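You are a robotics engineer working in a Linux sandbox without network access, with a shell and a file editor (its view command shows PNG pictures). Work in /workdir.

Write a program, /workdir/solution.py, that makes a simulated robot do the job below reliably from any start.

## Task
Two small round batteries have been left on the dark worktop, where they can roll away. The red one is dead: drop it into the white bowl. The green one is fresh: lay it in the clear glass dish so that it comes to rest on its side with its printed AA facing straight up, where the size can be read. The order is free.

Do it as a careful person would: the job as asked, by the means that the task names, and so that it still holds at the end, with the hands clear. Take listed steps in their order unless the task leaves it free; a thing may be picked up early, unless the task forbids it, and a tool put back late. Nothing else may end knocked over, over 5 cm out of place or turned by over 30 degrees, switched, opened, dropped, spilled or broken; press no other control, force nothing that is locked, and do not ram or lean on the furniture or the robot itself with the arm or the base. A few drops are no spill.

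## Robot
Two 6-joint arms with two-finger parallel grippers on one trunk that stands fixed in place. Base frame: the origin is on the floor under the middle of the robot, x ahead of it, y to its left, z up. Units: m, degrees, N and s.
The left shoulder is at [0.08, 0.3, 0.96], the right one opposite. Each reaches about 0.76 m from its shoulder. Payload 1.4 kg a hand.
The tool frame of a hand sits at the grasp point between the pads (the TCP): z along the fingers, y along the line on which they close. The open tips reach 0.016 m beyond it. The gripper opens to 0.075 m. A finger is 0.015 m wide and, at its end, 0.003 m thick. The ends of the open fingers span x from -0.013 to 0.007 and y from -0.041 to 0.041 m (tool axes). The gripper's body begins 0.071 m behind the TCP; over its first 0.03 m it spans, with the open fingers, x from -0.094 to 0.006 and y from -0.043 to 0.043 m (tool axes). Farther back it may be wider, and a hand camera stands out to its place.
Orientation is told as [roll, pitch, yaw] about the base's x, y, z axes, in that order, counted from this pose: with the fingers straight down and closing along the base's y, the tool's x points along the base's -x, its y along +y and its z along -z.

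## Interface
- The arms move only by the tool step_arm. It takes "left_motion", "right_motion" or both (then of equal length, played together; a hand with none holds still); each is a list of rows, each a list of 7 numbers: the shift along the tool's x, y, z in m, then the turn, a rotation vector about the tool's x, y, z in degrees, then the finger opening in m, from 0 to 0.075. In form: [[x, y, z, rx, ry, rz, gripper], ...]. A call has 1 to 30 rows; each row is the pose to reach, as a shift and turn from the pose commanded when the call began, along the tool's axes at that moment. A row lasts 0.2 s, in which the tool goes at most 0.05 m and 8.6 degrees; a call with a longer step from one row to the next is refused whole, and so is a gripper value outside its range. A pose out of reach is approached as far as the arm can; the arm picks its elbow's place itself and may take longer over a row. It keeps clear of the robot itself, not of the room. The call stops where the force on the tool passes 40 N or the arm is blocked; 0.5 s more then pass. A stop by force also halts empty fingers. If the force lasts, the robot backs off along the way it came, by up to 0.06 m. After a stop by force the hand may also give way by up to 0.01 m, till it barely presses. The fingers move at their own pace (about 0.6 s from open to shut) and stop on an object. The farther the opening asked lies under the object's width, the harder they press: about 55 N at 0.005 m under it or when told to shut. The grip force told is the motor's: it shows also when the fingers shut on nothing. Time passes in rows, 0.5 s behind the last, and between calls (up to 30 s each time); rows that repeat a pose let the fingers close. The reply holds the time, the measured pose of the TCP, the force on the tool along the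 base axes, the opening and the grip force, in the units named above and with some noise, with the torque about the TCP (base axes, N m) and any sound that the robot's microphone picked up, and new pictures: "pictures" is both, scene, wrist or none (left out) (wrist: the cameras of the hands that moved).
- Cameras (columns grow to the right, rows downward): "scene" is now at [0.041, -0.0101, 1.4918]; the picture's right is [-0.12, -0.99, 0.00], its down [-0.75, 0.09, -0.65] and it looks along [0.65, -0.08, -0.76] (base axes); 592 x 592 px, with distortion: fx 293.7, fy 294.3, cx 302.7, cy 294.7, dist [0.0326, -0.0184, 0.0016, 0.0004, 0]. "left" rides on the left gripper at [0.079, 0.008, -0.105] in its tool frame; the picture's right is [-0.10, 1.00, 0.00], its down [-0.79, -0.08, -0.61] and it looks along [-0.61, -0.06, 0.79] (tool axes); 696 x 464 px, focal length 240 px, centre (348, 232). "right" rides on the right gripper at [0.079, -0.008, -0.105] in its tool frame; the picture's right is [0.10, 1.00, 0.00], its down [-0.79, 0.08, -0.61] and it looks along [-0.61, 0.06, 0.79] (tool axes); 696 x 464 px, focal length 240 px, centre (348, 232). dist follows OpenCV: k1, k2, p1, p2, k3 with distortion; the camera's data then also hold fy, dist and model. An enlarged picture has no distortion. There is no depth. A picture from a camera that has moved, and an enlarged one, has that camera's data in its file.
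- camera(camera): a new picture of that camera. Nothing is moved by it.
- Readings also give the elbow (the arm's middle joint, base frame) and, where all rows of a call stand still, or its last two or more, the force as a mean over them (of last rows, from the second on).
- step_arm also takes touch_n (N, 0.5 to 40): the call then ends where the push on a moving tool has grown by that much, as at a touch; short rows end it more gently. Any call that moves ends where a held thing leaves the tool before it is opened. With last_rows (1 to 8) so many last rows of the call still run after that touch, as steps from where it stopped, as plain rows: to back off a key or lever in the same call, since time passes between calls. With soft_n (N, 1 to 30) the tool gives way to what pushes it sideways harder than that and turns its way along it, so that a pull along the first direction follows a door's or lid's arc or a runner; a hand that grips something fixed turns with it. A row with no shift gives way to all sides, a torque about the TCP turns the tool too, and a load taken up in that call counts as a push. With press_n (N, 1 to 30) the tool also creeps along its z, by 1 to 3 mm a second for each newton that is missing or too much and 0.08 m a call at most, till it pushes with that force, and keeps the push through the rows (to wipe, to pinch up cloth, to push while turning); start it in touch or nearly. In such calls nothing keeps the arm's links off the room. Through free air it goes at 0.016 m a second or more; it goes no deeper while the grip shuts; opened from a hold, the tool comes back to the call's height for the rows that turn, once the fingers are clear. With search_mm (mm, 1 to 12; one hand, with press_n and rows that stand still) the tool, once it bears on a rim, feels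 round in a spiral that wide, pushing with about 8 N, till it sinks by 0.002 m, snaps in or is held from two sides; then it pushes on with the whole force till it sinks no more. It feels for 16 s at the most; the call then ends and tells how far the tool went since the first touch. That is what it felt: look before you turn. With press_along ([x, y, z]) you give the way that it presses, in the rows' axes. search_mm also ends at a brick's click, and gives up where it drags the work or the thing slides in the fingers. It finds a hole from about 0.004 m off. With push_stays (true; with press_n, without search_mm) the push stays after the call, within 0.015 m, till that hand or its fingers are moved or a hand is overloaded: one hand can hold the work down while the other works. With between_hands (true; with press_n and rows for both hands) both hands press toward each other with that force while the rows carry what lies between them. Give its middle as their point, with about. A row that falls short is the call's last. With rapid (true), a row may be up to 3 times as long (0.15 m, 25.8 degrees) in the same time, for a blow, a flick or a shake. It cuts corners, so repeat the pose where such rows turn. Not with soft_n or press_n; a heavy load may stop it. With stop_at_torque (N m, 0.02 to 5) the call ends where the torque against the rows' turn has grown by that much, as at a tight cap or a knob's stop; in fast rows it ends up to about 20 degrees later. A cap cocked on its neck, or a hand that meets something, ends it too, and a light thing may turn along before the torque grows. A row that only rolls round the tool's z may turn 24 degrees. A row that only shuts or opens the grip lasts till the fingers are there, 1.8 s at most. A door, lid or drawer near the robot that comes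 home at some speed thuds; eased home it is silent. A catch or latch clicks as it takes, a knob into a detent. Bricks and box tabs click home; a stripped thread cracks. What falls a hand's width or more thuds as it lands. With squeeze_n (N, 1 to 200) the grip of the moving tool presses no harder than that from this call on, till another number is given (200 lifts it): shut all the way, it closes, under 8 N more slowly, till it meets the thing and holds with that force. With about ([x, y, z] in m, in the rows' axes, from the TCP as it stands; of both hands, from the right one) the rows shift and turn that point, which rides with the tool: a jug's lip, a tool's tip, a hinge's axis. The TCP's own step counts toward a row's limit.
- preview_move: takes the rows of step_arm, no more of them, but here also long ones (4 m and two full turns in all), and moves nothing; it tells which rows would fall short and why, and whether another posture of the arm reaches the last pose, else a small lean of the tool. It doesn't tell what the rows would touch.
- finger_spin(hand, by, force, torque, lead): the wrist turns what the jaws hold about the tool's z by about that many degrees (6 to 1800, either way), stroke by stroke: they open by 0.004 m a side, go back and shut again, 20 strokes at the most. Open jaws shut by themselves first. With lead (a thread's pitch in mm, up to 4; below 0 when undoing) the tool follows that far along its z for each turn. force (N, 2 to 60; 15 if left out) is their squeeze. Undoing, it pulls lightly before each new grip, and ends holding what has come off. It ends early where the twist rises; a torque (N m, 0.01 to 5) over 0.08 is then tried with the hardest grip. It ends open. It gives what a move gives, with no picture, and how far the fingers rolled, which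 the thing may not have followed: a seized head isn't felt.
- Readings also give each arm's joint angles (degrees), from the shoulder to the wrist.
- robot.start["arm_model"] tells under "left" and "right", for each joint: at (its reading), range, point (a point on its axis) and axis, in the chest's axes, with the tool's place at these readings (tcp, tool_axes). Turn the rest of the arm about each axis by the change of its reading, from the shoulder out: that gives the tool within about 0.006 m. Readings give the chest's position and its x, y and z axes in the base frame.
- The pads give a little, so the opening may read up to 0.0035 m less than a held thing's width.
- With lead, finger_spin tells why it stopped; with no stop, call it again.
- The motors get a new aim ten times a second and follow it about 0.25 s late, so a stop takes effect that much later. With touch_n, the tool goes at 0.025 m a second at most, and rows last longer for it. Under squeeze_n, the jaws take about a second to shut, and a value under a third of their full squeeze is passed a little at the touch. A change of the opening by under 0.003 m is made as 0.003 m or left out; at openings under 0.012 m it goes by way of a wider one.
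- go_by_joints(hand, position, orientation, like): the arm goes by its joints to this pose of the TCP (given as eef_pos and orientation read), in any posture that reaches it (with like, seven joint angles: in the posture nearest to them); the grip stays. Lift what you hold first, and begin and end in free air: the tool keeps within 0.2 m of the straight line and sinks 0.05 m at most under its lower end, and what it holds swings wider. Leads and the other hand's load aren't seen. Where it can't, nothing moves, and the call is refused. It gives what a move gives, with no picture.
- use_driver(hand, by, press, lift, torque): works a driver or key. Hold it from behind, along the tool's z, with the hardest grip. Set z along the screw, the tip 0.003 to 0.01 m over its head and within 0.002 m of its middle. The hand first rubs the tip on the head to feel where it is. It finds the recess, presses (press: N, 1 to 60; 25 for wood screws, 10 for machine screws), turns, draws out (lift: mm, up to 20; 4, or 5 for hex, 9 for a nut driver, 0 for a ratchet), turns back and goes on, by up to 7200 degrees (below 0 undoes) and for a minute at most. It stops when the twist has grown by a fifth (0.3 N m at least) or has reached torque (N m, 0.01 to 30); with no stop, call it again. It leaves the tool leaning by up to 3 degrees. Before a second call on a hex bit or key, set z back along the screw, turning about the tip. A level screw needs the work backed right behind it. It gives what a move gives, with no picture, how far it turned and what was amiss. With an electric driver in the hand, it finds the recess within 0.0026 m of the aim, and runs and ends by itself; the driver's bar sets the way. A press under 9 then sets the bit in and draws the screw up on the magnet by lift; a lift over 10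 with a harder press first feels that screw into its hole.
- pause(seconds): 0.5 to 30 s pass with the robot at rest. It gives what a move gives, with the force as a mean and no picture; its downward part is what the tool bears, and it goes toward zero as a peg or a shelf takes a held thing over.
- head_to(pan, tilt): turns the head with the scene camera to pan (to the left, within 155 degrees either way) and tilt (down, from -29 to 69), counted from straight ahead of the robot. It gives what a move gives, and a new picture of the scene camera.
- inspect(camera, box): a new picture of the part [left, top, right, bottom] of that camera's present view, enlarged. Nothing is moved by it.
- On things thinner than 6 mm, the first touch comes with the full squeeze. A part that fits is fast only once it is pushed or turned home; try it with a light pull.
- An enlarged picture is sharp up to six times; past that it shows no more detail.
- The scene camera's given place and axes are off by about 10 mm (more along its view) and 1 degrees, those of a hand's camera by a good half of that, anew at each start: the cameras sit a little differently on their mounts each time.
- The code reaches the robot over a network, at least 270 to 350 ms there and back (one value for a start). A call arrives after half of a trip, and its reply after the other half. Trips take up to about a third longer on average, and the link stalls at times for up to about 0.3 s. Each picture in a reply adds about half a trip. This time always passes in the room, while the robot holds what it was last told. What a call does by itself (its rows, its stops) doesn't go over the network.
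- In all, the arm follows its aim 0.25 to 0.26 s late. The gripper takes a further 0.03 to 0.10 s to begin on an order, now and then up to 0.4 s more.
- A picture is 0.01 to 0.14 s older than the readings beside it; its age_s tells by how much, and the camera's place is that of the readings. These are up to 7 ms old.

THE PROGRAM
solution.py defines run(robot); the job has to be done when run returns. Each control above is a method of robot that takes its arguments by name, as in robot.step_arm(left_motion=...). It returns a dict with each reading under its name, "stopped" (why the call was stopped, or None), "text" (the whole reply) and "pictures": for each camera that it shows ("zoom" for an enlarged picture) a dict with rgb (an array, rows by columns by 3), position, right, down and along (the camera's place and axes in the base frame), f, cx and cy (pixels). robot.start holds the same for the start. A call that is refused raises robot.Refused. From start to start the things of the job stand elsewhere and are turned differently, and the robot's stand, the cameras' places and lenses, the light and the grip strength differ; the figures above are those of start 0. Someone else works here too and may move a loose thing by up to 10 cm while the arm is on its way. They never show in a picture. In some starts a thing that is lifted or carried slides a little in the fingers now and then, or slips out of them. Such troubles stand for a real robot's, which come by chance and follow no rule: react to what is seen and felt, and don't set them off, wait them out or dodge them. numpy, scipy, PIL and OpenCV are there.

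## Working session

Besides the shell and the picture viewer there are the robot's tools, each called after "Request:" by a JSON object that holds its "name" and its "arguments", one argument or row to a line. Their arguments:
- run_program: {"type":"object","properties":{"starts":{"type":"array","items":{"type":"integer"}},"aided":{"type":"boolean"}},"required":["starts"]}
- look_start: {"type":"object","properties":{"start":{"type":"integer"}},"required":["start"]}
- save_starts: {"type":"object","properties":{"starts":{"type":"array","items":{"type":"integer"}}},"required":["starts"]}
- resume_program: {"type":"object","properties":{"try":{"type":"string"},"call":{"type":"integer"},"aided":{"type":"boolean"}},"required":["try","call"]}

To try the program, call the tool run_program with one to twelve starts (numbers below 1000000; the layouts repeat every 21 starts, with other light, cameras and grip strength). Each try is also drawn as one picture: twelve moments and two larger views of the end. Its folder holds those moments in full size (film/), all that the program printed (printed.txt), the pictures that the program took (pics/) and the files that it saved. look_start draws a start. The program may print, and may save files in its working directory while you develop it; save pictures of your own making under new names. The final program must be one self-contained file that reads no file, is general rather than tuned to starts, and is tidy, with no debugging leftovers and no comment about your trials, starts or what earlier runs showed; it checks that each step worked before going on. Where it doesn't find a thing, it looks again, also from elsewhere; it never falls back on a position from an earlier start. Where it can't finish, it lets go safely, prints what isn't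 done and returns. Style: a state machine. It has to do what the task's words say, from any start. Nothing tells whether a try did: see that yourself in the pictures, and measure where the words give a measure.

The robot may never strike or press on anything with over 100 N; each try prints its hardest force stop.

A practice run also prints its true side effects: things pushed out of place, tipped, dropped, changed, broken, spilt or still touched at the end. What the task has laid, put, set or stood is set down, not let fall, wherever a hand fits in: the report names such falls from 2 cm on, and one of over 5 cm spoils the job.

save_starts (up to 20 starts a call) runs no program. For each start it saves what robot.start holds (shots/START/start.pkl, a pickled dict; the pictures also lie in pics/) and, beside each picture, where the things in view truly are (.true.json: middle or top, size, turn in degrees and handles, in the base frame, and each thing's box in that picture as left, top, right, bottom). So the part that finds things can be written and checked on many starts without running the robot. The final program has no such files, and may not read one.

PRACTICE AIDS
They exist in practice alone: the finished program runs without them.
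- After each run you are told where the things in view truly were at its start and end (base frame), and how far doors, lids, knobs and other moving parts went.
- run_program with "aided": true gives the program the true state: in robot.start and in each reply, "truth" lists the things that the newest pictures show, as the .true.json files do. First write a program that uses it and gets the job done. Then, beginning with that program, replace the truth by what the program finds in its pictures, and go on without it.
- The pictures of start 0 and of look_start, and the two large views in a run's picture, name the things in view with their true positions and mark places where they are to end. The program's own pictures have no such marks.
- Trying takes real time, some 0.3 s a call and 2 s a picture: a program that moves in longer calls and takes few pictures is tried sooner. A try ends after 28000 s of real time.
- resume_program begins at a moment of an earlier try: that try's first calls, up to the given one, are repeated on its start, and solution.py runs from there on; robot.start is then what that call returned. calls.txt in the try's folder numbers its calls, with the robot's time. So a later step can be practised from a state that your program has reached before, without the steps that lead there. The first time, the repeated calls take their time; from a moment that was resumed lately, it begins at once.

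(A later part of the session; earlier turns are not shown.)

```bash
cd /workdir; cat dev/p3_label.py dev/p4_vessel.py dev/p5_arm.py
```

```text
ALONG = np.arange(-0.013, 0.023, 0.0002)
AROUND = np.arange(-70, 71)


def label_pattern():
    """The white print on the unrolled sleeve: a row per degree, the AA's middle in row 180."""
    sheet = np.zeros((360, len(ALONG)), np.float32)

    def fill(corners, value):
        points = [((0.001 * mm - ALONG[0]) / 0.0002, 180 + degrees) for mm, degrees in corners]
        cv2.fillPoly(sheet, [np.int32(np.round(8 * np.array(points)))], value, shift=3)

    for middle in (-1.0, 4.6):
        fill([(middle - 2.6, 40), (middle - 1.6, -40), (middle + 1.6, -40), (middle + 2.6, 40)], 1)
        fill([(middle - 0.35, 14), (middle, -22), (middle + 0.35, 14)], 0)
        fill([(middle - 0.55, 40), (middle - 0.45, 29), (middle + 0.45, 29), (middle + 0.55, 40)], 0)
    spans = (-9.9, -8.9), (-8.2, -3.5), (-2.9, 0.9), (1.8, 5.9), (6.6, 10.5), (11.4, 15.4), (15.4, 19.8)
    for letter, span in zip("IONBURY", spans):
        glyph = cv2.putText(np.zeros((90, 90), np.uint8), letter, (10, 70), cv2.FONT_HERSHEY_SIMPLEX, 2, 1, 9)
        left, top, width, height = cv2.boundingRect(glyph)
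        first, last = np.searchsorted(ALONG, 0.001 * np.array(span))
        sheet[231:270, first:last] = cv2.resize(np.float32(glyph[top:top + height, left:left + width]),
                                                (int(last - first), 39), interpolation=cv2.INTER_AREA)
    return sheet


def lettering(sheet):
    """Keeps what changes along the barrel within a few millimetres, as print does and highlights do not."""
    return ndimage.gaussian_filter(sheet, (1.5, 1.5)) - ndimage.gaussian_filter(sheet, (1.5, 20))


LABEL = lettering(label_pattern())


def read_label(view, battery):
    """The direction in which the AA faces, and whether any print was seen.

    With no print in sight, the direction is the middle of those that would hide it.
    """
    pixel = view.project(battery.surface(view.position, ALONG, AROUND[:, None]))
    red, green = (sample(view.rgb[..., k], pixel) for k in (0, 1))
    greenness = np.clip((green - red) / (green + 10), 0, 1)
    plain = ndimage.gaussian_filter(np.percentile(greenness, 80, axis=1), 2)[:, None]
    weight = np.cos(np.radians(AROUND))[:, None] ** 2 * view.shows(pixel)
    seen = -lettering(greenness)
    angles = np.arange(-180, 180)
    expected = 0.8 * plain * LABEL[(180 + AROUND - angles[:, None]) % 360]
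    gain = (weight * expected * (2 * seen - expected)).sum((1, 2)) / (weight * plain ** 2).sum()
    printed = gain.max() > 0.0006
    angle = angles[gain.argmax()] if printed else 155.0
    if VERBOSE: print("label", angle, gain.max())  # DEV
    return unit(battery.surface(view.position, np.array(0.0), angle) - battery.centre), printed


# ---------------------------------------------------------------- seeing the bowl, the dish and the worktop

CELL = 0.002
AREA = np.stack(np.meshgrid(np.arange(0.18, 0.86, CELL), np.arange(-0.6, 0.6, CELL), indexing="ij"), -1)


def cells(points):
    index = np.rint((points[..., :2] - AREA[0, 0]) / CELL).astype(int)
    return np.clip(index[..., 0], 0, AREA.shape[0] - 1), np.clip(index[..., 1], 0, AREA.shape[1] - 1)


def disc(radius):
    return cv2.getStructuringElement(cv2.MORPH_ELLIPSE, (2 * round(radius / CELL) + 1,) * 2)


def footprint(points, spare):
    """The cells within `spare` of the points' convex hull."""
    corners = cv2.convexHull(np.int32(np.stack(cells(points)[::-1], -1)))
    return cv2.dilate(cv2.fillConvexPoly(np.zeros(AREA.shape[:2], np.uint8), corners, 1), disc(spare)) > 0


def top_view(view, height):
    """The picture laid on a level plane, and which cells it covers."""
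    pixel = view.project(np.dstack([AREA, np.full(AREA.shape[:2], height)])).astype(np.float32)
    image = cv2.GaussianBlur(view.rgb, (0, 0), 0.3)
    return cv2.remap(image, pixel, None, cv2.INTER_LINEAR, borderMode=cv2.BORDER_REPLICATE), view.shows(pixel)


def slopes(image, blur):
    return np.gradient(cv2.GaussianBlur(np.log(image.mean(-1) + 5), (0, 0), blur))


def circle_evidence(view, radius, height):
    """For each cell, how well faint or strong edges line up with a circle around it (0 to 1)."""
    image, seen = top_view(view, height)
    gx, gy = slopes(image, 0.7)
    scale = seen / (gx * gx + gy * gy + 0.012 ** 2)
    reach = int(radius / CELL) + 5
    x, y = np.mgrid[-reach:reach + 1, -reach:reach + 1] * CELL
    ring = np.exp(-0.5 * ((np.hypot(x, y) - radius) / 0.0015) ** 2)
    twice = 2 * np.arctan2(y, x)
    parts = ((gx * gx - gy * gy, np.cos(twice)), (2 * gx * gy, np.sin(twice)))
    return sum(cv2.filter2D(np.float32(part * scale), -1, np.float32(ring * wave / ring.sum()),
                            borderType=cv2.BORDER_CONSTANT) for part, wave in parts)


class Vessel:
    """A round vessel: its wall as (radius, height) from floor to rim, and the circles that show of it."""

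    def __init__(self, name, wall, circles, white, least_score):
        self.name, self.wall, self.circles = name, np.array(wall), circles
        self.white, self.least_score = white, least_score
        self.floor, (self.radius, self.height) = wall[0][1], wall[-1]
        self.centre = None

    def holds(self, point):
        return self.centre is not None and np.linalg.norm(point[:2] - self.centre) < self.radius - RADIUS

    def rim(self):
        return np.r_[self.centre, WORKTOP + self.height] + self.radius * heading(np.arange(0.0, 360.0, 15.0))

    def find(self, view, within=np.inf):
        """The vessel's middle in this picture, no farther than `within` from its last place, or None."""
        score = sum(weight * circle_evidence(view, radius, WORKTOP + height) for radius, height, weight in self.circles)
        image, _ = top_view(view, WORKTOP + self.height)
        pale = cv2.blur(np.float32(image.min(-1) > 1.6 * np.percentile(view.rgb.mean(-1), 25)), (45, 45))
        tinted = cv2.blur(np.float32(np.ptp(image, axis=-1) > 0.4 * image.max(-1) + 4), (45, 45))
        score = score * (1 - tinted) * np.clip(2 * pale if self.white else 3 - 3 * pale, 0, 1)
        if self.centre is not None:
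            score = score * (np.linalg.norm(AREA - self.centre, axis=-1) < within)
        best = np.unravel_index(score.argmax(), score.shape)
        if VERBOSE: print("     vessel", self.name, AREA[best], round(score[best], 2), "old", None if self.centre is None else round(score[cells(self.centre)], 2))  # DEV
        return AREA[best] if score[best] > self.least_score else None


def bare_worktop(view):
    """The largest plain, dark stretch in the picture, and each cell's distance behind its front edge."""
    image, seen = top_view(view, WORKTOP)
    steep, grey = np.hypot(*slopes(image, 1.5)), cv2.blur(image.mean(-1), (5, 5))
    shade = grey / np.percentile(grey[seen], 35)
    plain = seen & (steep < 3.5 * np.median(steep[np.abs(shade - 1) < 0.2])) & (shade > 0.55) & (shade < 1.8)
    labels = cv2.connectedComponents(cv2.morphologyEx(np.uint8(plain), cv2.MORPH_OPEN, disc(0.008)), connectivity=4)[1]
    bare = labels == 1 + np.bincount(labels.ravel())[1:].argmax()
    columns = np.flatnonzero(bare.any(0))[::5]
    slope, front = stats.siegelslopes(AREA[bare.argmax(0)[columns], 0, 0], AREA[0, columns, 1])
    return bare, AREA[..., 0] - front - slope * AREA[..., 1]


# ---------------------------------------------------------------- arms, hands and cameras

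PINCH = np.array([0.002, 0.0, 0.0118])  # where a battery's axis goes: on the pads, the tips within its girth
WIDE, NARROW = 0.068, 0.036             # openings for a grasp by the ends and across the barrel
FRICTION = np.array([0.15, 0.6, 0.4, 0.55, 0.4, 0.3])   # degrees by which the joints trail their command


class Reach:
    """Closed-form kinematics of an arm: base yaw, three pitch joints, wrist yaw and wrist roll."""

    def __init__(self, model, chest):
        used = [k for k, axis in enumerate(model["axis"]) if np.linalg.norm(axis) > 0.5]
        axis, point = np.array(model["axis"])[used], np.array(model["point"])[used] + chest
        tcp, tool = np.array(model["tcp"]) + chest, np.array(model["tool_axes"]).T
        self.model = axis, point, np.array(model["at"])[used], tcp, tool
        self.limits = np.array(model["range"])[used]
        self.base = point[0] * [1, 1, 0]
        wrist = point[4] + axis[4] * ((point[5] - point[4]) @ axis[4])
        self.wrist = tool.T @ (wrist - tcp)
        outward = np.cross(axis[1], UP)
        chain = np.array([complex(p[2], (p - self.base) @ outward) for p in (*point[1:4], wrist)])
        self.shoulder, self.links = chain[0], np.abs(np.diff(chain))
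        self.signs = np.sign([axis[0][2], 1, 1, 1, axis[4] @ outward, axis[5] @ tool[:, 2]])
        self.zero = np.zeros(6)
        self.zero = np.array(model["at"])[used] - self.joints(tcp, tool)

    def pose(self, joints):
        axis, point, at, position, axes = self.model
        for k in range(5, -1, -1):
            rotation = turn(axis[k], joints[k] - at[k])
            position, axes = point[k] + rotation @ (position - point[k]), rotation @ axes
        return position, axes

    def plane(self, position, axes):
        """The wrist's place, and the level directions along and across the plane of the arm."""
        wrist = position + axes @ self.wrist - self.base
        outward = unit(wrist * [1, 1, 0])
        return wrist, outward, np.cross(UP, outward)

    def joints(self, position, axes):
        wrist, outward, across = self.plane(position, axes)
        x, y, z = np.moveaxis((axes * across[..., None]).sum(-2), -1, 0)
        last = axes[..., 2, 2] + 1j * (axes[..., 2] * outward).sum(-1)
        last = last / np.abs(last)
        span = wrist[..., 2] + 1j * (wrist * outward).sum(-1) - self.links[2] * last - self.shoulder
        upper, lower = self.links[:2]
        elbow = np.arccos(np.clip((np.abs(span) ** 2 - upper ** 2 - lower ** 2) / (2 * upper * lower), -1, 1))
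        shoulder = np.angle(span / (upper + lower * np.exp(1j * elbow)))
        angles = [np.arctan2(outward[..., 1], outward[..., 0]), shoulder, elbow,
                  np.angle(last * np.exp(-1j * (shoulder + elbow))), np.arcsin(np.clip(z, -1, 1)), np.arctan2(x, y)]
        return np.degrees(np.stack(angles, -1)) * self.signs + self.zero

    def margin(self, point, axes):
        """Degrees to the nearest joint limit with PINCH at the point; a nearly straight elbow counts as one."""
        joints = self.joints(point - axes @ PINCH, axes)
        to_limits = np.minimum(joints - self.limits[:, 0], self.limits[:, 1] - joints).min(-1)
        return np.minimum(to_limits, joints[..., 2] - self.zero[2] - 10)

    def lean_in(self, point, axes, spare=3.5):
        """The tool pose with PINCH at the point, leaned in the arm's plane no more than reaching it takes."""
        leans = np.outer(np.arange(0, 60, 0.5), [1, -1]).ravel()
        leaned = Rotation.from_rotvec(np.outer(leans, -self.plane(point, axes)[2]), degrees=True).as_matrix() @ axes
        margins = self.margin(point, leaned)
        axes = leaned[np.argmax(margins >= min(spare, margins.max()))]
        return point - axes @ PINCH, axes

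    def off_radial(self, point, yaw):
        return wrap(yaw - bearing(point - self.base))


class Hand:
    """One arm with its gripper and camera. Points are places for PINCH; poses are those of the tool."""

    def __init__(self, robot, name):
        self.robot, self.name = robot, name
        self.offset = np.zeros(3)               # added to the readings, so that they agree with the head camera
        self.read(robot.start)
        self.aim = self.position, self.axes     # the pose last commanded
        self.adrift = False                     # whether a stop has left that pose in doubt
        self.shift_readings(np.zeros(3))
        self.play = np.zeros(6)                 # how far each joint's command has taken up its friction, -1 to 1
        self.opening = WIDE
        self.camera = View(robot.start["pictures"][name])
        self.camera.position = self.axes.T @ (self.camera.position - self.position)
        self.camera.axes = self.camera.axes @ self.axes
        self.camera_error = np.zeros(3)

    def read(self, reply):
        self.position = np.array(reply[self.name + "_eef_pos"]) + self.offset
        angles = reply[self.name + "_orientation"]
        self.axes = Rotation.from_euler("xyz", angles, degrees=True).as_matrix() @ FINGERS_DOWN
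        self.width, self.posture = reply[self.name + "_grip_width"], reply[self.name + "_joint angles"]

    def shift_readings(self, shift):
        self.offset, self.position = self.offset + shift, self.position + shift
        self.aim = self.aim[0] + shift, self.aim[1]
        self.reach = Reach(self.robot.start["arm_model"][self.name], self.robot.start["chest position"] + self.offset)

    @property
    def point(self):
        return self.position + self.axes @ PINCH

    def lag(self):
        return self.reach.joints(*self.aim) - self.reach.joints(self.position, self.axes)

    def send(self, poses, **options):
        """Plays poses as rows. Returns False if the arm was stopped or fell short."""
        for first in range(0, len(poses), 30):
            chunk, (origin, frame) = poses[first:first + 30], self.aim
            rows = [[*(frame.T @ (position - origin)).tolist(),
                     *Rotation.from_matrix(frame.T @ axes).as_rotvec(degrees=True).tolist(), float(self.opening)]
                    for position, axes in chunk]
            reply = self.robot.step_arm(**{self.name + "_motion": rows}, **options)
            self.read(reply)
            if reply["stopped"] or "out of reach" in reply["text"]:
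                self.aim, self.play, self.adrift = (self.position, self.axes), np.zeros(6), True
                note("STOP", reply["stopped"], [l[-60:] for l in reply["text"].splitlines() if "reach" in l])  # DEV
                return False
            for change in np.diff([self.reach.joints(*pose) for pose in [self.aim, *chunk]], axis=0):
                self.play = np.clip(self.play + change / FRICTION, -1, 1)
            self.aim = chunk[-1]
        if VERBOSE: print("   ", self.name[0], reply["t"], len(poses), np.round(self.point * 1000, 1), "q", np.round(self.reach.joints(self.position, self.axes), 2), "lag", np.round(self.lag(), 2), "play", np.round(self.play, 1), reply[self.name + "_contact_force"], self.width)  # DEV
        return True

    def follow(self, poses, stride=0.03):
        """Goes through poses in rows of at most `stride` metres."""
        rows, (start, start_axes) = [], self.aim
        for position, axes in poses:
            twist = Rotation.from_matrix(axes @ start_axes.T).as_rotvec(degrees=True)
            count = int(max(np.linalg.norm(position - start) / stride, np.linalg.norm(twist) / 6.5)) + 1
            for share in np.arange(1, count + 1) / count:
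                rows.append((start + share * (position - start),
                             Rotation.from_rotvec(share * twist, degrees=True).as_matrix() @ start_axes))
            start, start_axes = position, axes
        return self.send(rows + rows[-1:])

    def anchor(self):
        """In free air: commands the present pose outright, so that later rows count from a known one."""
        pose, angles = (self.position, self.axes), Rotation.from_matrix(self.axes @ FINGERS_DOWN).as_euler("xyz", True)
        self.adrift = False
        self.read(self.robot.go_by_joints(hand=self.name, position=(self.position - self.offset).tolist(),
                                          orientation=angles.tolist(), like=list(self.posture)))
        self.aim = pose
        if VERBOSE: print("  anchor", np.round(self.point * 1000, 1), np.round(self.lag(), 2))  # DEV

    def course(self, point, axes):
        """Evenly spaced points and tool axes up to these, turning the way round that the wrist can."""
        start, (yaw, tilt), (end_yaw, end_tilt) = self.point, yaw_and_tilt(self.axes), yaw_and_tilt(axes)
        swing = (self.reach.off_radial(point, end_yaw) - self.reach.off_radial(start, yaw)
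                 + bearing(point - self.reach.base) - bearing(start - self.reach.base))
        count = int(max(np.linalg.norm(point - start) / 0.018, abs(swing) / 5, abs(end_tilt - tilt) / 5)) + 2
        shares = np.linspace(0, 1, count)
        return start + np.outer(shares, point - start), hand_axes(yaw + shares * swing, tilt + shares * (end_tilt - tilt))

    def travel(self, point, axes):
        return self.follow([self.reach.lean_in(*stop) for stop in zip(*self.course(point, axes))][1:])

    def shift_joints(self, change):
        joints = self.reach.joints(*self.aim)
        (before, axes_before), (after, axes_after) = self.reach.pose(joints), self.reach.pose(joints + change)
        return self.follow([(self.aim[0] + after - before, axes_after @ axes_before.T @ self.aim[1])], stride=0.01)

    def step_to(self, point, axes):
        """A short move from where the hand has truly got to, with the joints' friction made up for."""
        change = self.reach.joints(*self.reach.lean_in(point, axes, 2.0)) - self.reach.joints(self.position, self.axes)
        return self.shift_joints(change + (np.abs(change) > 0.05) * (np.sign(change) - self.play) * FRICTION)

    def settle(self, point, axes, tolerance, tries):
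        """Brings the readings to the point. Returns False if the arm was stopped."""
        for _ in range(tries):
            if not self.step_to(point, axes):
                return False
            if np.linalg.norm(point - self.point) < tolerance:
                break
        return True

    def steady(self):
        """Takes back the part of the command that friction holds up, so that the joints cannot creep."""
        return self.shift_joints(-self.play * FRICTION)

    def unload(self):
        """Commands the pose that the hand is at, so that it stops pressing on what it touches."""
        return self.shift_joints(-self.lag())

    def nudge(self, shift, stride=0.01):
        return self.follow([(self.aim[0] + shift, self.aim[1])], stride)

    def rise(self, height):
        point, axes = self.aim[0] + self.aim[1] @ PINCH, self.aim[1]
        lifts = np.arange(0.01, height - point[2] + 0.01, 0.01)
        risen = not len(lifts) or self.follow([self.reach.lean_in(point + lift * UP, axes, 2.0) for lift in lifts])
        if self.adrift and self.point[2] > WORKTOP + 0.08:
            self.anchor()
        return risen

    def grip(self, opening, **options):
        self.opening = opening
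        return self.send([self.aim] * 4, **options)

    def look(self, point=None):
        """The camera's whole picture, or the part around a point."""
        if point is None:
            picture = self.robot.camera(camera=self.name)["pictures"][self.name]
        else:
            pixel = self.camera.project(self.axes.T @ (point - self.position) - self.camera_error)
            picture = self.robot.inspect(camera=self.name, box=zoom_box(pixel, self.camera.size, 3))["pictures"]["zoom"]
        view = View(picture)
        self.axes = view.axes.T @ self.camera.axes
        self.position = view.position + self.offset - self.axes @ self.camera.position
        view.position = view.position + self.offset + self.axes @ self.camera_error
        return view

    def sight_fingertips(self):
        """How far the camera sits from its stated place, judged by the open fingertips, and a score."""
        view = self.look(self.point)
        view.position, view.axes = self.camera.position, self.camera.axes
        return fit_fingertips(view, self.width)


def fit_fingertips(view, width):
    """The camera shift (tool axes) that lays the fingers' known outline on their dark image, and a score."""
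    depth = np.array([0.002, 0.004, 0.007, 0.01, 0.014, 0.018, 0.022])
    back = np.stack([0.007 + 0 * depth, 0.0028 + 0.185 * depth, 0.016 - depth], -1)
    depth = np.array([0.011, 0.009, 0.007, 0.005, 0.003])
    pad = np.stack([-0.003 - 0.93 * depth, 0 * depth, 0.016 - depth], -1)
    tip = np.array([[0.007, y, 0.016] for y in (0.0012, 0.0015, 0.0018, 0.0021)])
    points, normals = [], []
    for side in (1, -1):
        middle = view.project(np.array([0.004, side * (width / 2 + 0.001), 0.006]))
        for edge in (back, pad, tip):
            edge = (edge + [0, width / 2, 0]) * [1, side, 1]
            pixel = view.project(edge)
            normal = unit(pixel[-1] - pixel[0])[::-1] * [1, -1]
            points.append(edge)
            normals.append(np.tile(normal * np.sign(normal @ (pixel.mean(0) - middle)), (len(edge), 1)))
    points, normals = np.vstack(points), np.vstack(normals)
    best = np.zeros(3)
    for step, count, blur in ((0.0011, 19, 2.3), (0.0002, 10, 1.1)):
        rows, columns = slopes(view.rgb, blur)
        shifts = best + step * (np.indices((2 * count + 1,) * 3).reshape(3, -1).T - count)
        pixel = view.project(points - shifts[:, None])
        rise = sample(columns, pixel) * normals[:, 0] + sample(rows, pixel) * normals[:, 1]
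        scores = (rise / (np.abs(rise) + 0.04 / blur)).mean(-1)
        best = shifts[scores.argmax()]
    return best, float(scores.max())


class Head:
    """The scene camera."""

    def __init__(self, robot):
        self.robot, self.whole = robot, None

    def turn(self, pan, tilt):
        self.whole = View(self.robot.head_to(pan=pan, tilt=tilt)["pictures"]["scene"])
        return self.whole

    def look(self, point=None):
        if point is None:
            self.whole = View(self.robot.camera(camera="scene")["pictures"]["scene"])
            return self.whole
        box = zoom_box(self.whole.project(point), self.whole.size, 6)
        return View(self.robot.inspect(camera="scene", box=box)["pictures"]["zoom"])
```

```bash
cd /workdir; cat dev/p6_plan.py
```

```text
# ---------------------------------------------------------------- what stands where

class Scene:
    """The worktop and the things on it, where the head camera sees them."""

    def __init__(self):
        self.vessels = {
            "red": Vessel("white bowl", [(0.032, 0.007), (0.055, 0.025), (0.07, 0.063)],
                          [(0.071, 0.063, 1.0)], True, 0.55),
            "green": Vessel("glass dish", [(0.07, 0.005), (0.08, 0.046)],
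                            [(0.082, 0.046, 0.6), (0.073, 0.005, 0.4)], False, 0.36)}
        self.batteries = {"red": None, "green": None}
        self.clutter = self.inland = None

    def floor(self, point):
        """The height above the worktop of what a battery lies on at this point."""
        return max([vessel.floor for vessel in self.vessels.values() if vessel.holds(point)], default=0.0)

    def level(self, point):
        return WORKTOP + self.floor(point) + RADIUS

    def map_clutter(self, view, bare):
        """Whatever is neither bare worktop nor one of the job's things counts as clutter."""
        known = bare | (self.inland < 0.01)
        for vessel in self.vessels.values():
            rim = vessel.rim()
            known |= footprint(np.vstack([rim, view.on_level(view.project(rim), WORKTOP)]), 0.014)
        for battery in filter(None, self.batteries.values()):
            known |= footprint(view.on_level(view.project(battery.spine()), WORKTOP), 0.02)
        self.clutter = cv2.morphologyEx(np.uint8(~known), cv2.MORPH_OPEN, disc(0.006)) > 0

    def heights(self, colour):
        """How high each cell stands in the way of handling this battery; -1 where nothing does."""
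        heights = np.where(self.clutter, 0.04, -1.0)
        heights[footprint(self.batteries[colour].spine(), 0.02)] = -1.0
        for other, battery in self.batteries.items():
            if other != colour and battery:
                heights[footprint(battery.spine(), RADIUS)] = self.floor(battery.centre) + 2 * RADIUS
        for vessel in self.vessels.values():
            radius = np.linalg.norm(AREA - vessel.centre, axis=-1)
            wall = (radius > vessel.wall[0, 0]) & (radius < vessel.radius + 0.004)
            heights[wall] = np.interp(radius[wall] + 0.002, *vessel.wall.T)
        return np.float32(heights)


# ---------------------------------------------------------------- choosing grasps, places and paths

FLATS, UPPERMOST = 14, 4.0              # a battery settles in so many even rolls; this one has the AA on top
TOLERANCE = 12.0                        # degrees by which the AA may be seen to face away from straight up
YAW_STEP, ROLL_STEP = 15.0, 36.0 / FLATS
YAWS, ROLLS = np.arange(0.0, 360.0, YAW_STEP), ROLL_STEP * np.arange(10 * FLATS)    # rolls count from UPPERMOST
TILTS = ROLL_STEP * np.arange(-9, 18)
MARGINS = {0.002: 6.0, 0.008: 1.5, 0.016: 0.4}      # the cost of passing closer; one more grasp costs 1
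HOPELESS = 16.0

Grasp = namedtuple("Grasp", "hand turn tilt opening")
Place = namedtuple("Place", "point axes")


def hand_shape(opening):
    """Points on the fingers, the gripper's body and the camera: tool axes, from PINCH."""
    points = [[x, y, -0.071] for x in np.linspace(-0.094, 0.006, 7) for y in (-0.043, 0.0, 0.043)]
    points += [[x, y, -0.1] for x in np.linspace(0.02, 0.07, 5) for y in (-0.015, 0.015)]
    points += [[0.088 + 0.025 * x, y, -0.117 + 0.025 * z]
               for x, z, _ in heading(np.arange(-45.0, 136.0, 45.0)) for y in (-0.026, 0.0, 0.026)]
    for depth in (0.0, 0.008, 0.017, 0.028, 0.04, 0.054, 0.07):
        outer = opening / 2 + 0.003 + 0.185 * depth + 2.6 * depth ** 2
        points += [[x, side * y, 0.016 - depth] for side in (1, -1) for y in (opening / 2, outer)
                   for x in np.linspace(0.007, -0.003 - 0.93 * depth, 2 + int(depth / 0.018))]
    return np.array(points) - PINCH


def step_index(angle, step):
    return np.rint(angle / step).astype(int) % round(360 / step)


class Planner:
    """Weighs the ways to get one battery to its goal, with stops to set it down and grasp it anew."""

    def __init__(self, scene, hands, colour):
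        self.scene, self.hands, self.colour = scene, hands, colour
        heights = scene.heights(colour)
        self.walls = {margin: cv2.dilate(heights, disc(margin)) + margin for margin in MARGINS}
        self.spots, spot_costs, self.goals = self.find_spots(heights)
        self.stances = {}
        for hand in hands:
            spot, yaw, tilt = (grid.ravel() for grid in np.meshgrid(np.arange(len(self.spots)), YAWS, TILTS))
            costs = self.stance_costs(hand, self.spots[spot], yaw, tilt, WIDE) + spot_costs[spot]
            usable = costs < 3
            self.stances[hand] = spot[usable], yaw[usable], tilt[usable], costs[usable]
        self.values = self.costs_to_go()

    def find_spots(self, heights):
        """Where the battery may be let go: points, their costs, and which of them are its goal."""
        scene, spots = self.scene, []
        goal = scene.vessels[self.colour]
        middle = np.r_[goal.centre, scene.level(goal.centre)]
        if self.colour == "red":
            spots += [(middle + drop * UP, 200 * drop ** 2, True) for drop in (0.012, 0.025, 0.04, 0.055)]
        else:
            spots += [(middle, 0.0, True)] + [(middle + 0.02 * heading(a), 0.15, True) for a in range(0, 360, 60)]
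        room = np.minimum(ndimage.distance_transform_edt(heights < 0) * CELL, scene.inland - 0.02)
        for place in AREA[::20, ::20].reshape(-1, 2):
            point = np.r_[place, WORKTOP + RADIUS]
            handy = min(np.linalg.norm(place - hand.reach.base[:2]) for hand in self.hands) < 0.57
            if handy and abs(place[1]) < 0.3 and room[cells(point)] > 0.05 and not scene.floor(point):
                spots.append((point, 0.1 + 10 * max(0.0, 0.08 - room[cells(point)]), False))
        return tuple(np.array(column) for column in zip(*spots))

    def overlaps(self, points, margin):
        return points[..., 2] - WORKTOP < self.walls[margin][cells(points)]

    def stance_costs(self, hand, points, yaws, tilts, opening):
        """How awkward it is to hold the hand so: near joint limits, near things, or steeply turned."""
        axes = hand_axes(yaws, tilts)
        spare = np.minimum(hand.reach.margin(points, axes), hand.reach.margin(points + 0.012 * UP, axes))
        sideways = hand.reach.off_radial(points, yaws)
        costs = np.maximum(0, 8 - spare) / 10 + 0.2 * (sideways / 90) ** 2 + 0.25 * ((tilts - 15) / 30) ** 4
        costs[(spare < 3) | (np.abs(sideways) > 105)] = np.inf
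        usable = np.isfinite(costs)
        shape = points[usable, None] + hand_shape(opening) @ axes[usable].transpose(0, 2, 1)
        for margin, cost in MARGINS.items():
            touching = self.overlaps(shape, margin).sum(-1)
            costs[usable] += cost * np.where(touching, 1 + 0.05 * touching, 0)
        return costs

    def costs_to_go(self):
        """For each spot, yaw and roll in which the battery is let go: the cost of finishing with grasps by the ends."""
        flats = ROLLS[::10]
        misses = wrap(ROLLS - flats[:, None])
        chances = stats.norm.cdf(misses + 180 / FLATS, scale=5) - stats.norm.cdf(misses - 180 / FLATS, scale=5)
        unsteady = (np.abs(misses).min(0) / 10) ** 2 * (self.colour == "green")
        resting = np.full((len(self.spots), len(YAWS), FLATS), HOPELESS)
        resting[self.goals, :, 0 if self.colour == "green" else slice(None)] = 0.0
        for _ in range(6):
            letting_go = resting @ chances + unsteady
            for spot, yaw, tilt, cost in self.stances.values():
                for sense in (1, -1):
                    lying = spot[:, None], step_index(yaw + 90 * sense, YAW_STEP)[:, None]
                    rolls = step_index(ROLLS - sense * tilt[:, None], ROLL_STEP)
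                    holding = (cost[:, None] + letting_go[(*lying, rolls)]).min(0, initial=HOPELESS)
                    taken = step_index(flats + sense * tilt[:, None], ROLL_STEP)
                    np.minimum.at(resting, (*lying, np.arange(FLATS)), 1 + cost[:, None] + holding[taken])
        return resting @ chances + unsteady

    def best_place(self, hand, held, start, haste=0.5):
        """The cheapest way to put down a battery that sits in the hand as `held`, and its cost.

        `haste` is the cost of each metre that it is carried from `start`.
        """
        spot, yaw, tilt, cost = self.stances[hand]
        if not len(spot):
            return None, np.inf
        axes = hand_axes(yaw, tilt)
        axis, face = axes @ held.axis, axes @ held.face
        dropped = self.goals[spot] & (self.colour == "red")
        lying = spot, step_index(bearing(axis), YAW_STEP), step_index(roll_of(axis, face) - UPPERMOST, ROLL_STEP)
        cost = (cost + np.where(dropped, 0, (axis[:, 2] / 0.08) ** 2)
                + haste * np.linalg.norm((self.spots[spot] - start)[:, :2], axis=-1) + self.values[lying])
        best = cost.argmin()
        return Place(self.spots[spot[best]], axes[best]), cost[best]

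    def best_grasp(self, battery, failed):
        """The grasp that leads to the goal at least cost, or None; those like the failed ones cost more."""
        best, least = None, HOPELESS
        points = np.tile(battery.centre, (len(TILTS), 1))
        for hand in self.hands:
            for swing, opening in ((90, WIDE), (-90, WIDE), (0, NARROW), (180, NARROW)):
                yaws = np.full(len(TILTS), bearing(battery.axis) + swing)
                costs = self.stance_costs(hand, points, yaws, TILTS, opening)
                for tilt, axes, cost in zip(TILTS, hand_axes(yaws, TILTS), costs):
                    sight_line = battery.centre + np.outer(np.linspace(0.2, 1, 25), axes @ (hand.camera.position - PINCH))
                    cost += 0.6 * self.overlaps(sight_line, 0.002).any()
                    cost += sum(old.hand is hand and old.turn == swing and abs(old.tilt - tilt) < 10 for old in failed)
                    if cost < least:
                        held = Battery(PINCH, axes.T @ battery.axis, axes.T @ battery.face)
                        cost += self.best_place(hand, held, battery.centre)[1]
                        if cost < least:
                            best, least = Grasp(hand, swing, tilt, opening), cost
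        if VERBOSE: print("  grasp", best and (best.hand.name, *best[1:]), round(least, 2), len(self.spots))  # DEV
        return best

    def path(self, hand, point, axes, lowest, load=np.zeros((0, 3))):
        """Poses from where the hand is to above the point, each as low as clears all things and `lowest`."""
        places, turns = hand.course(np.r_[point[:2], hand.point[2]], axes)
        places[:, 2] = 0.0
        shape = np.vstack([hand_shape(max(hand.width, 0.02)), load])
        heights = np.maximum(WORKTOP + lowest, hand.point[2] - 0.02 * np.arange(len(places)))
        for k in range(len(places)):
            for _ in range(20):
                place = places[k] + heights[k] * UP
                body = place + shape @ hand.reach.lean_in(place, turns[k])[1].T
                if not self.overlaps(body, 0.016).any() and body[:, 2].min() > WORKTOP + 0.016:
                    break
                heights[k] += 0.006
        heights = ndimage.maximum_filter1d(heights, 3)
        return [hand.reach.lean_in(place + height * UP, turned) for place, height, turned in zip(places, heights, turns)]
```

```bash
cd /workdir; cat dev/p7_job.py
```

```text
# ---------------------------------------------------------------- the job

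HEAD_POSES = ((0, 52), (15, 48), (-15, 48), (0, 60))
CALIBRATION_POSES = ((10, 75), (-10, 80), (28, 80), (0, 90), (-25, 70))    # inward yaw and tilt of the hand
LOOKOUTS = ((0.46, 0.3), (0.46, 0.1), (0.54, 0.2))                          # ahead and to the hand's own side
MOST_PLANS, MOST_TROUBLES = 36, 6


class State(Enum):
    PREPARE = auto()
    SURVEY = auto()
    SEARCH = auto()
    PLAN = auto()
    APPROACH = auto()
    GRASP = auto()
    CARRY = auto()
    BACK_OFF = auto()
    RELEASE = auto()
    WITHDRAW = auto()
    FINISH = auto()
    END = auto()


class Job:
    """The state machine: each state is the method of that name and returns the next state."""

    def __init__(self, robot):
        self.robot, self.head, self.scene = robot, Head(robot), Scene()
        self.hands = [Hand(robot, name) for name in SIDE]
        self.head_poses = list(HEAD_POSES)
        self.surveyed = {}          # the batteries as the head last saw them
        self.legible = False        # whether the green one's print was read, not just presumed
        self.cross_check = None     # a colour, and the gap between the head's and the hand's sighting of it
        self.failed = []            # grasps that came to nothing
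        self.plans = self.searches = self.cross_checks = self.setbacks = self.troubles = 0
        self.colour = self.planner = self.chosen = self.hand = self.held = self.origin = self.place = None
        self.slant = 0.0            # how far from level the readings put a battery that lies level

    def run(self):
        state = State.PREPARE
        while state is not State.END:
            if VERBOSE: print("==", state.name, self.colour); report(self)  # DEV
            try:
                state = getattr(self, state.name.lower())()
            except (self.robot.Refused, ArithmeticError, IndexError, ValueError, cv2.error) as trouble:
                print(f"Trouble in state {state.name}: {trouble}")
                traceback.print_exc(file=sys.stdout); note("TROUBLE", state.name, trouble)  # DEV
                state = self.after_trouble(state)
        if not self.done("red"):
            print("Not done: the red battery was not seen lying in the white bowl.")
        if not self.done("green"):
            print("Not done: the green battery was not seen lying in the glass dish with its AA up.")

    def after_trouble(self, state):
        self.troubles += 1
        if state is State.FINISH:
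            return State.END
        if self.troubles > MOST_TROUBLES:
            return State.FINISH
        return State.BACK_OFF if self.held else State.WITHDRAW

    # ------------------------------------------------------------ states

    def prepare(self):
        for hand in self.hands:
            hand.rise(WORKTOP + 0.13)
            self.calibrate(hand)
            self.park(hand)
        return State.SURVEY

    def survey(self):
        scene = self.scene
        view = self.head.turn(*self.head_poses[0])
        bare, scene.inland = bare_worktop(view)
        for vessel in scene.vessels.values():
            vessel.centre = vessel.find(view)
        earlier = self.surveyed
        self.surveyed = {colour: self.find_battery(self.head, view, colour) for colour in scene.batteries}
        if self.cross_check:
            self.align_hand(earlier)
        scene.batteries = dict(self.surveyed)
        if any(vessel.centre is None for vessel in scene.vessels.values()):
            return State.SEARCH
        scene.map_clutter(view, bare)
        return State.PLAN if all(scene.batteries.values()) else State.SEARCH

    def search(self):
        """Looks for what the head missed: with the hands' cameras from above, then with the head turned."""
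        self.searches += 1
        batteries = self.scene.batteries
        located = all(vessel.centre is not None for vessel in self.scene.vessels.values())
        for hand in self.hands if located else ():
            for ahead, aside in LOOKOUTS:
                if not all(batteries.values()):
                    point = np.array([ahead, SIDE[hand.name] * aside, WORKTOP + 0.16])
                    hand.travel(point, hand_axes(bearing(point - hand.reach.base), 10))
                    view = hand.look()
                    for colour in batteries:
                        batteries[colour] = batteries[colour] or self.find_battery(hand, view, colour)
            self.park(hand)
        if located and all(batteries.values()):
            return State.PLAN
        self.head_poses.append(self.head_poses.pop(0))
        if self.searches < len(HEAD_POSES):
            return State.SURVEY
        return State.PLAN if located else State.FINISH

    def plan(self):
        self.plans += 1
        for colour, battery in self.scene.batteries.items():
            if battery and not self.done(colour) and self.plans <= MOST_PLANS:
                self.colour, self.planner = colour, Planner(self.scene, self.hands, colour)
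                self.chosen = self.planner.best_grasp(battery, self.failed)
                if self.chosen:
                    if self.hand and self.hand is not self.chosen.hand:
                        self.park(self.hand)
                    self.hand = self.chosen.hand
                    return State.APPROACH
        return State.FINISH

    def approach(self):
        """Hovers over the battery and makes sure that it and the vessels are where the plan has them."""
        hand, expected = self.hand, self.scene.batteries[self.colour]
        hand.opening = self.chosen.opening
        if not hand.follow(self.planner.path(hand, expected.centre, self.grasp_axes(expected), 0.085)):
            return self.fail()
        if self.vessel_moved():
            return State.WITHDRAW
        battery, _ = self.sight(expected, 0.6, 0.25)
        if not battery:
            return self.fail()
        battery = self.on_floor(battery)
        gap = (expected.centre - battery.centre) * [1, 1, 0]
        if np.linalg.norm(gap) < 0.013:
            hand.shift_readings(gap)
            battery.centre = battery.centre + gap
            rolled = self.colour == "green" and abs(wrap(battery.roll() - expected.roll())) > 12
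            return State.PLAN if rolled or battery.axis @ expected.axis < 0.98 else State.GRASP
        if expected is self.surveyed[self.colour] and self.cross_checks < 12:
            self.cross_check = self.colour, gap
            self.cross_checks += 1
            return State.WITHDRAW
        return State.PLAN

    def grasp(self):
        """Goes down in stages, guided by the hand's camera, shuts the fingers and checks what they hold."""
        hand, battery = self.hand, self.scene.batteries[self.colour]
        for stage, lift in enumerate((0.035, 0.012, 0.0005, 0.0005, 0.0005)):
            target, axes = battery.centre + lift * UP, self.grasp_axes(battery)
            if stage > 2 and np.linalg.norm(target - hand.point) < 0.0015:
                break
            if not hand.settle(target, axes, 0.001 + lift / 6, 3) or hand.point[2] > target[2] + 0.006:
                return self.fail()
            seen, quality = self.track(battery)
            shifted = seen and (np.linalg.norm(seen.centre - battery.centre) > 0.012 or seen.axis @ battery.axis < 0.95)
            if shifted or (lift > 0.01 and quality < 0.3):
                return self.fail()
            battery = seen or battery
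            if VERBOSE: print("  in tool", np.round(hand.axes.T @ (battery.centre - hand.point) * 1000, 1), seen is not None)  # DEV
        battery = self.on_floor(battery)
        self.slant = np.degrees(np.arcsin(hand.axes[2, 1]))
        hand.steady()
        hand.grip(0.0, squeeze_n=15)
        hand.grip(0.0)
        if not self.holding():
            hand.grip(self.chosen.opening)
            return self.fail()
        self.held = Battery(PINCH, hand.axes.T @ battery.axis, hand.axes.T @ battery.face)
        self.origin = self.place = Place(battery.centre, hand_axes(*yaw_and_tilt(hand.axes)))
        self.setbacks = 0
        return State.CARRY

    def carry(self):
        """Goes in short legs; after each, checks the hold and the vessels and chooses the place anew.

        A battery that has slid to the fingertips is put down as soon as can be, to be taken afresh.
        """
        hand = self.hand
        hand.rise(hand.point[2] + 0.015)
        for leg in range(12):
            if not self.holding():
                note("LOST in carry")  # DEV
                return State.WITHDRAW
            self.sight_held()
            loose = self.held.centre[2] - PINCH[2] > 0.005
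            if loose: note("loose", np.round((self.held.centre - PINCH) * 1000, 1))  # DEV
            if loose and leg == 0:
                self.place = self.origin
                return State.RELEASE
            self.place, cost = self.planner.best_place(hand, self.held, hand.point, 20.0 if loose else 0.5)
            if cost >= HOPELESS:
                break
            if VERBOSE: print("  place", self.place.point, np.round(yaw_and_tilt(self.place.axes), 1), round(cost, 2), "roll", round(roll_of(self.place.axes @ self.held.axis, self.place.axes @ self.held.face), 1))  # DEV
            swing = wrap(np.subtract(yaw_and_tilt(self.place.axes), yaw_and_tilt(hand.axes)))
            if np.linalg.norm((self.place.point - hand.point)[:2]) < 0.012 and np.abs(swing).max() < 10:
                return State.RELEASE
            path = self.planner.path(hand, *self.place, 0.03, self.held.spine() - PINCH)
            hand.rise(path[0][0][2] - 0.015)
            hand.follow(path if len(path) < 13 else path[:8], stride=0.02)
            if self.vessel_moved():
                self.planner = Planner(self.scene, self.hands, self.colour)
        return State.BACK_OFF

    def back_off(self):
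        """Returns to above where the battery was taken: to look at the vessels afresh, or at last to put it back."""
        self.setbacks += 1
        note("BACK_OFF")  # DEV
        self.hand.rise(WORKTOP + 0.085)
        self.hand.travel(np.r_[self.origin.point[:2], WORKTOP + 0.085], self.origin.axes)
        if self.setbacks > 2:
            self.place = self.origin
            return State.RELEASE
        self.vessel_moved()
        self.planner = Planner(self.scene, self.hands, self.colour)
        return State.CARRY

    def release(self):
        """Lowers the battery till it lies on the floor (in the bowl, till just above it) and lets go."""
        hand, (point, axes) = self.hand, self.place
        if self.chosen.opening == WIDE:
            axes = turn(np.cross(axes[:, 1], UP), self.slant) @ axes
        point = point + max(0.0, self.held.centre[2] - PINCH[2] - 0.002) * UP
        if hand.point[2] > point[2] + 0.03:
            hand.step_to(point + 0.024 * UP, axes)
        if self.scene.vessels["red"].holds(point):
            arrived = hand.settle(point, axes, 0.004, 3) and hand.point[2] < point[2] + 0.01
        else:
            hand.step_to(point + 0.012 * UP, axes)
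            arrived = self.touch_down(point[2])
        if not self.holding():
            note("LOST in release")  # DEV
            return State.WITHDRAW
        if not arrived and self.place is not self.origin:
            return State.BACK_OFF
        self.scene.batteries[self.colour] = self.carried()
        if VERBOSE and self.colour == "green": self.track(self.carried()); report(self)  # DEV
        hand.grip(hand.width + 0.014)
        if VERBOSE and self.colour == "green": self.track(self.carried()); report(self)  # DEV
        self.failed.clear()
        return State.WITHDRAW

    def withdraw(self):
        self.held, self.legible = None, False
        for hand in self.hands:
            self.park(hand)
        return State.SURVEY

    def finish(self):
        """Sets down what is still held and clears the hands."""
        if self.held:
            self.touch_down(self.scene.level(self.hand.point))
            self.hand.grip(self.hand.width + 0.014)
        for hand in self.hands:
            self.park(hand)
        return State.END

    # ------------------------------------------------------------ checks

    def done(self, colour):
        battery = self.scene.batteries[colour]
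        if not battery or not self.scene.vessels[colour].holds(battery.centre):
            return False
        return colour == "red" or (self.legible and abs(battery.roll()) < TOLERANCE)

    def fail(self):
        note("FAIL", self.colour, sys._getframe(1).f_code.co_name, sys._getframe(1).f_lineno)  # DEV
        self.failed.append(self.chosen)
        return State.WITHDRAW

    def holding(self):
        size = 2 * HALF_LENGTH if self.chosen.opening == WIDE else 2 * RADIUS
        return -0.006 < self.hand.width - size < 0.004

    def vessel_moved(self):
        view, moved = self.head.look(), False
        for vessel in self.scene.vessels.values():
            centre = vessel.find(view, within=0.13)
            if centre is not None and np.linalg.norm(centre - vessel.centre) > 0.012:
                note("MOVED", vessel.name, vessel.centre, centre)  # DEV
                vessel.centre, moved = centre, True
        return moved

    # ------------------------------------------------------------ looking

    def calibrate(self, hand):
        """Holds the fingertips up before the wall, at another spot if they do not stand out from it."""
        side, sightings = SIDE[hand.name], []
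        for yaw, tilt in CALIBRATION_POSES:
            hand.travel(np.array([0.42, side * 0.25, WORKTOP + 0.245]), hand_axes(-side * yaw, tilt))
            sightings.append(hand.sight_fingertips())
            if VERBOSE: print("  calibrate", hand.name, sightings[-1][0] * 1000, sightings[-1][1])  # DEV
            if sightings[-1][1] > 0.72:
                break
        hand.camera_error = max(sightings, key=lambda sighting: sighting[1])[0]

    def find_battery(self, camera, view, colour):
        """Enlarges each patch of the colour on the worktop, and the battery's last place, till it shows."""
        scene, last = self.scene, self.scene.batteries[colour]
        places = [view.on_level(np.argwhere(blob).mean(0)[::-1], WORKTOP + RADIUS)
                  for blob in colour_blobs(view, colour, 1)]
        places = [place for place in places if abs(place[1]) < 0.55 and place[0] < 0.8 and scene.inland[cells(place)] > 0]
        for place in places[:4] + ([last.centre] if last else []):
            zoom = camera.look(place)
            if colour == "red" and self.red_in_bowl(zoom):
                centre = scene.vessels["red"].centre
                return Battery(np.r_[centre, scene.level(centre)], heading(0.0), UP)
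            near = Battery(place, last.axis if last else heading(0.0))
            battery, quality = sight_battery(zoom, colour, near, scene.level(place))
            if quality > 0.6:
                return self.with_face(zoom, colour, battery, last)
        return None

    def red_in_bowl(self, view):
        bowl = self.scene.vessels["red"]
        for blob in colour_blobs(view, "red", 3)[:3] if bowl.centre is not None else ():
            at_rim = view.on_level(np.argwhere(blob).mean(0)[::-1], WORKTOP + bowl.height)
            area = blob.sum() * (np.linalg.norm(at_rim - view.position) / view.f[0]) ** 2
            if area > 3e-5 and np.linalg.norm(at_rim[:2] - bowl.centre) < bowl.radius + 0.002:
                return True
        return False

    def sight(self, expected, least_quality, trust):
        """The battery as the hand's camera sees it (None if the fit is poorer than asked), and that quality."""
        view = self.hand.look(expected.centre)
        battery, quality = sight_battery(view, self.colour, expected, trust=trust)
        return self.with_face(view, self.colour, battery, expected) if quality > least_quality else None, quality

    def track(self, expected):
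        """A sighting from close by, where the ends are known and glass or fingers may spoil the outline."""
        return self.sight(expected, 0.7, 10.0)

    def with_face(self, view, colour, battery, last):
        """Reads where the AA faces; if no print shows, what was last believed stands where it may be true."""
        battery.face = UP
        if colour == "green":
            battery.face, self.legible = read_label(view, battery)
            if not self.legible and last and last.axis @ battery.axis > 0.9 and last.face @ battery.face > 0.3:
                battery.face = last.face
            if VERBOSE: print("     roll", round(battery.roll(), 1), self.legible)  # DEV
        return battery

    def sight_held(self):
        """Measures how the battery sits between the fingers."""
        hand = self.hand
        battery, _ = self.track(self.carried())
        if battery and np.linalg.norm(battery.centre - hand.point) < 0.025:
            self.held = Battery(hand.axes.T @ (battery.centre - hand.position),
                                hand.axes.T @ battery.axis, hand.axes.T @ battery.face)
            if VERBOSE: print("  held", np.round((self.held.centre - PINCH) * 1000, 1), self.held.axis, np.round(np.degrees(np.arctan2(self.held.face[0], -self.held.face[2])), 1))  # DEV

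    def carried(self):
        hand = self.hand
        return Battery(hand.position + hand.axes @ self.held.centre, hand.axes @ self.held.axis, hand.axes @ self.held.face)

    def align_hand(self, earlier):
        """If a battery lay still while head and hand saw it in different places, the gap is the readings' error."""
        (colour, gap), self.cross_check = self.cross_check, None
        before, now = earlier[colour], self.surveyed[colour]
        if now and np.linalg.norm(now.centre - before.centre) < 0.004:
            self.hand.shift_readings(gap)
            if VERBOSE: print("  offset", self.hand.name, self.hand.offset)  # DEV

    def on_floor(self, battery):
        """Corrects the hand's height reading, so that this lying battery is at its floor's level."""
        shift = (self.scene.level(battery.centre) - battery.centre[2]) * UP
        self.hand.shift_readings(shift)
        self.scene.batteries[self.colour] = Battery(battery.centre + shift, battery.axis, battery.face)
        if VERBOSE: print("  offset", self.hand.name, self.hand.offset)  # DEV
        return self.scene.batteries[self.colour]

    # ------------------------------------------------------------ moving

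    def grasp_axes(self, battery):
        axes = hand_axes(bearing(battery.axis) + self.chosen.turn, self.chosen.tilt)
        if self.chosen.opening == WIDE:
            axes = turn_between(axes[:, 1], battery.axis * np.sign(battery.axis @ axes[:, 1])) @ axes
        return axes

    def touch_down(self, level):
        """Sinks in small steps till the hand stalls. If that is near `level`, beds the battery and returns True.

        It is pressed home in a slack grip, so that it lies along its whole length and the fingers leave it still.
        """
        hand, stalls = self.hand, 0
        for _ in range(20 + int((hand.point[2] - level) / 0.0025)):
            if not self.holding():
                return False
            height = hand.point[2]
            moving = hand.nudge(-0.0025 * UP)
            stalls = stalls + 1 if height - hand.point[2] < 0.0007 else 0
            if not moving or stalls >= (2 if hand.point[2] < level + 0.005 else 5):
                break
        if VERBOSE: print("  touched at", round((hand.point[2] - level) * 1000, 1), stalls)  # DEV
        if hand.point[2] > level + 0.014 or not self.holding():
            return False
        hand.grip(0.0, squeeze_n=1)
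        hand.nudge(-0.003 * UP)
        hand.unload()
        hand.grip(0.0)
        return True

    def park(self, hand):
        side = SIDE[hand.name]
        point = np.array([0.27, side * 0.46, WORKTOP + 0.195])
        if np.linalg.norm(hand.point - point) > 0.04:
            hand.rise(WORKTOP + 0.12)
            hand.opening = WIDE
            hand.travel(point, hand_axes(side * 40, 25))


def run(robot):
    Job(robot).run()
```

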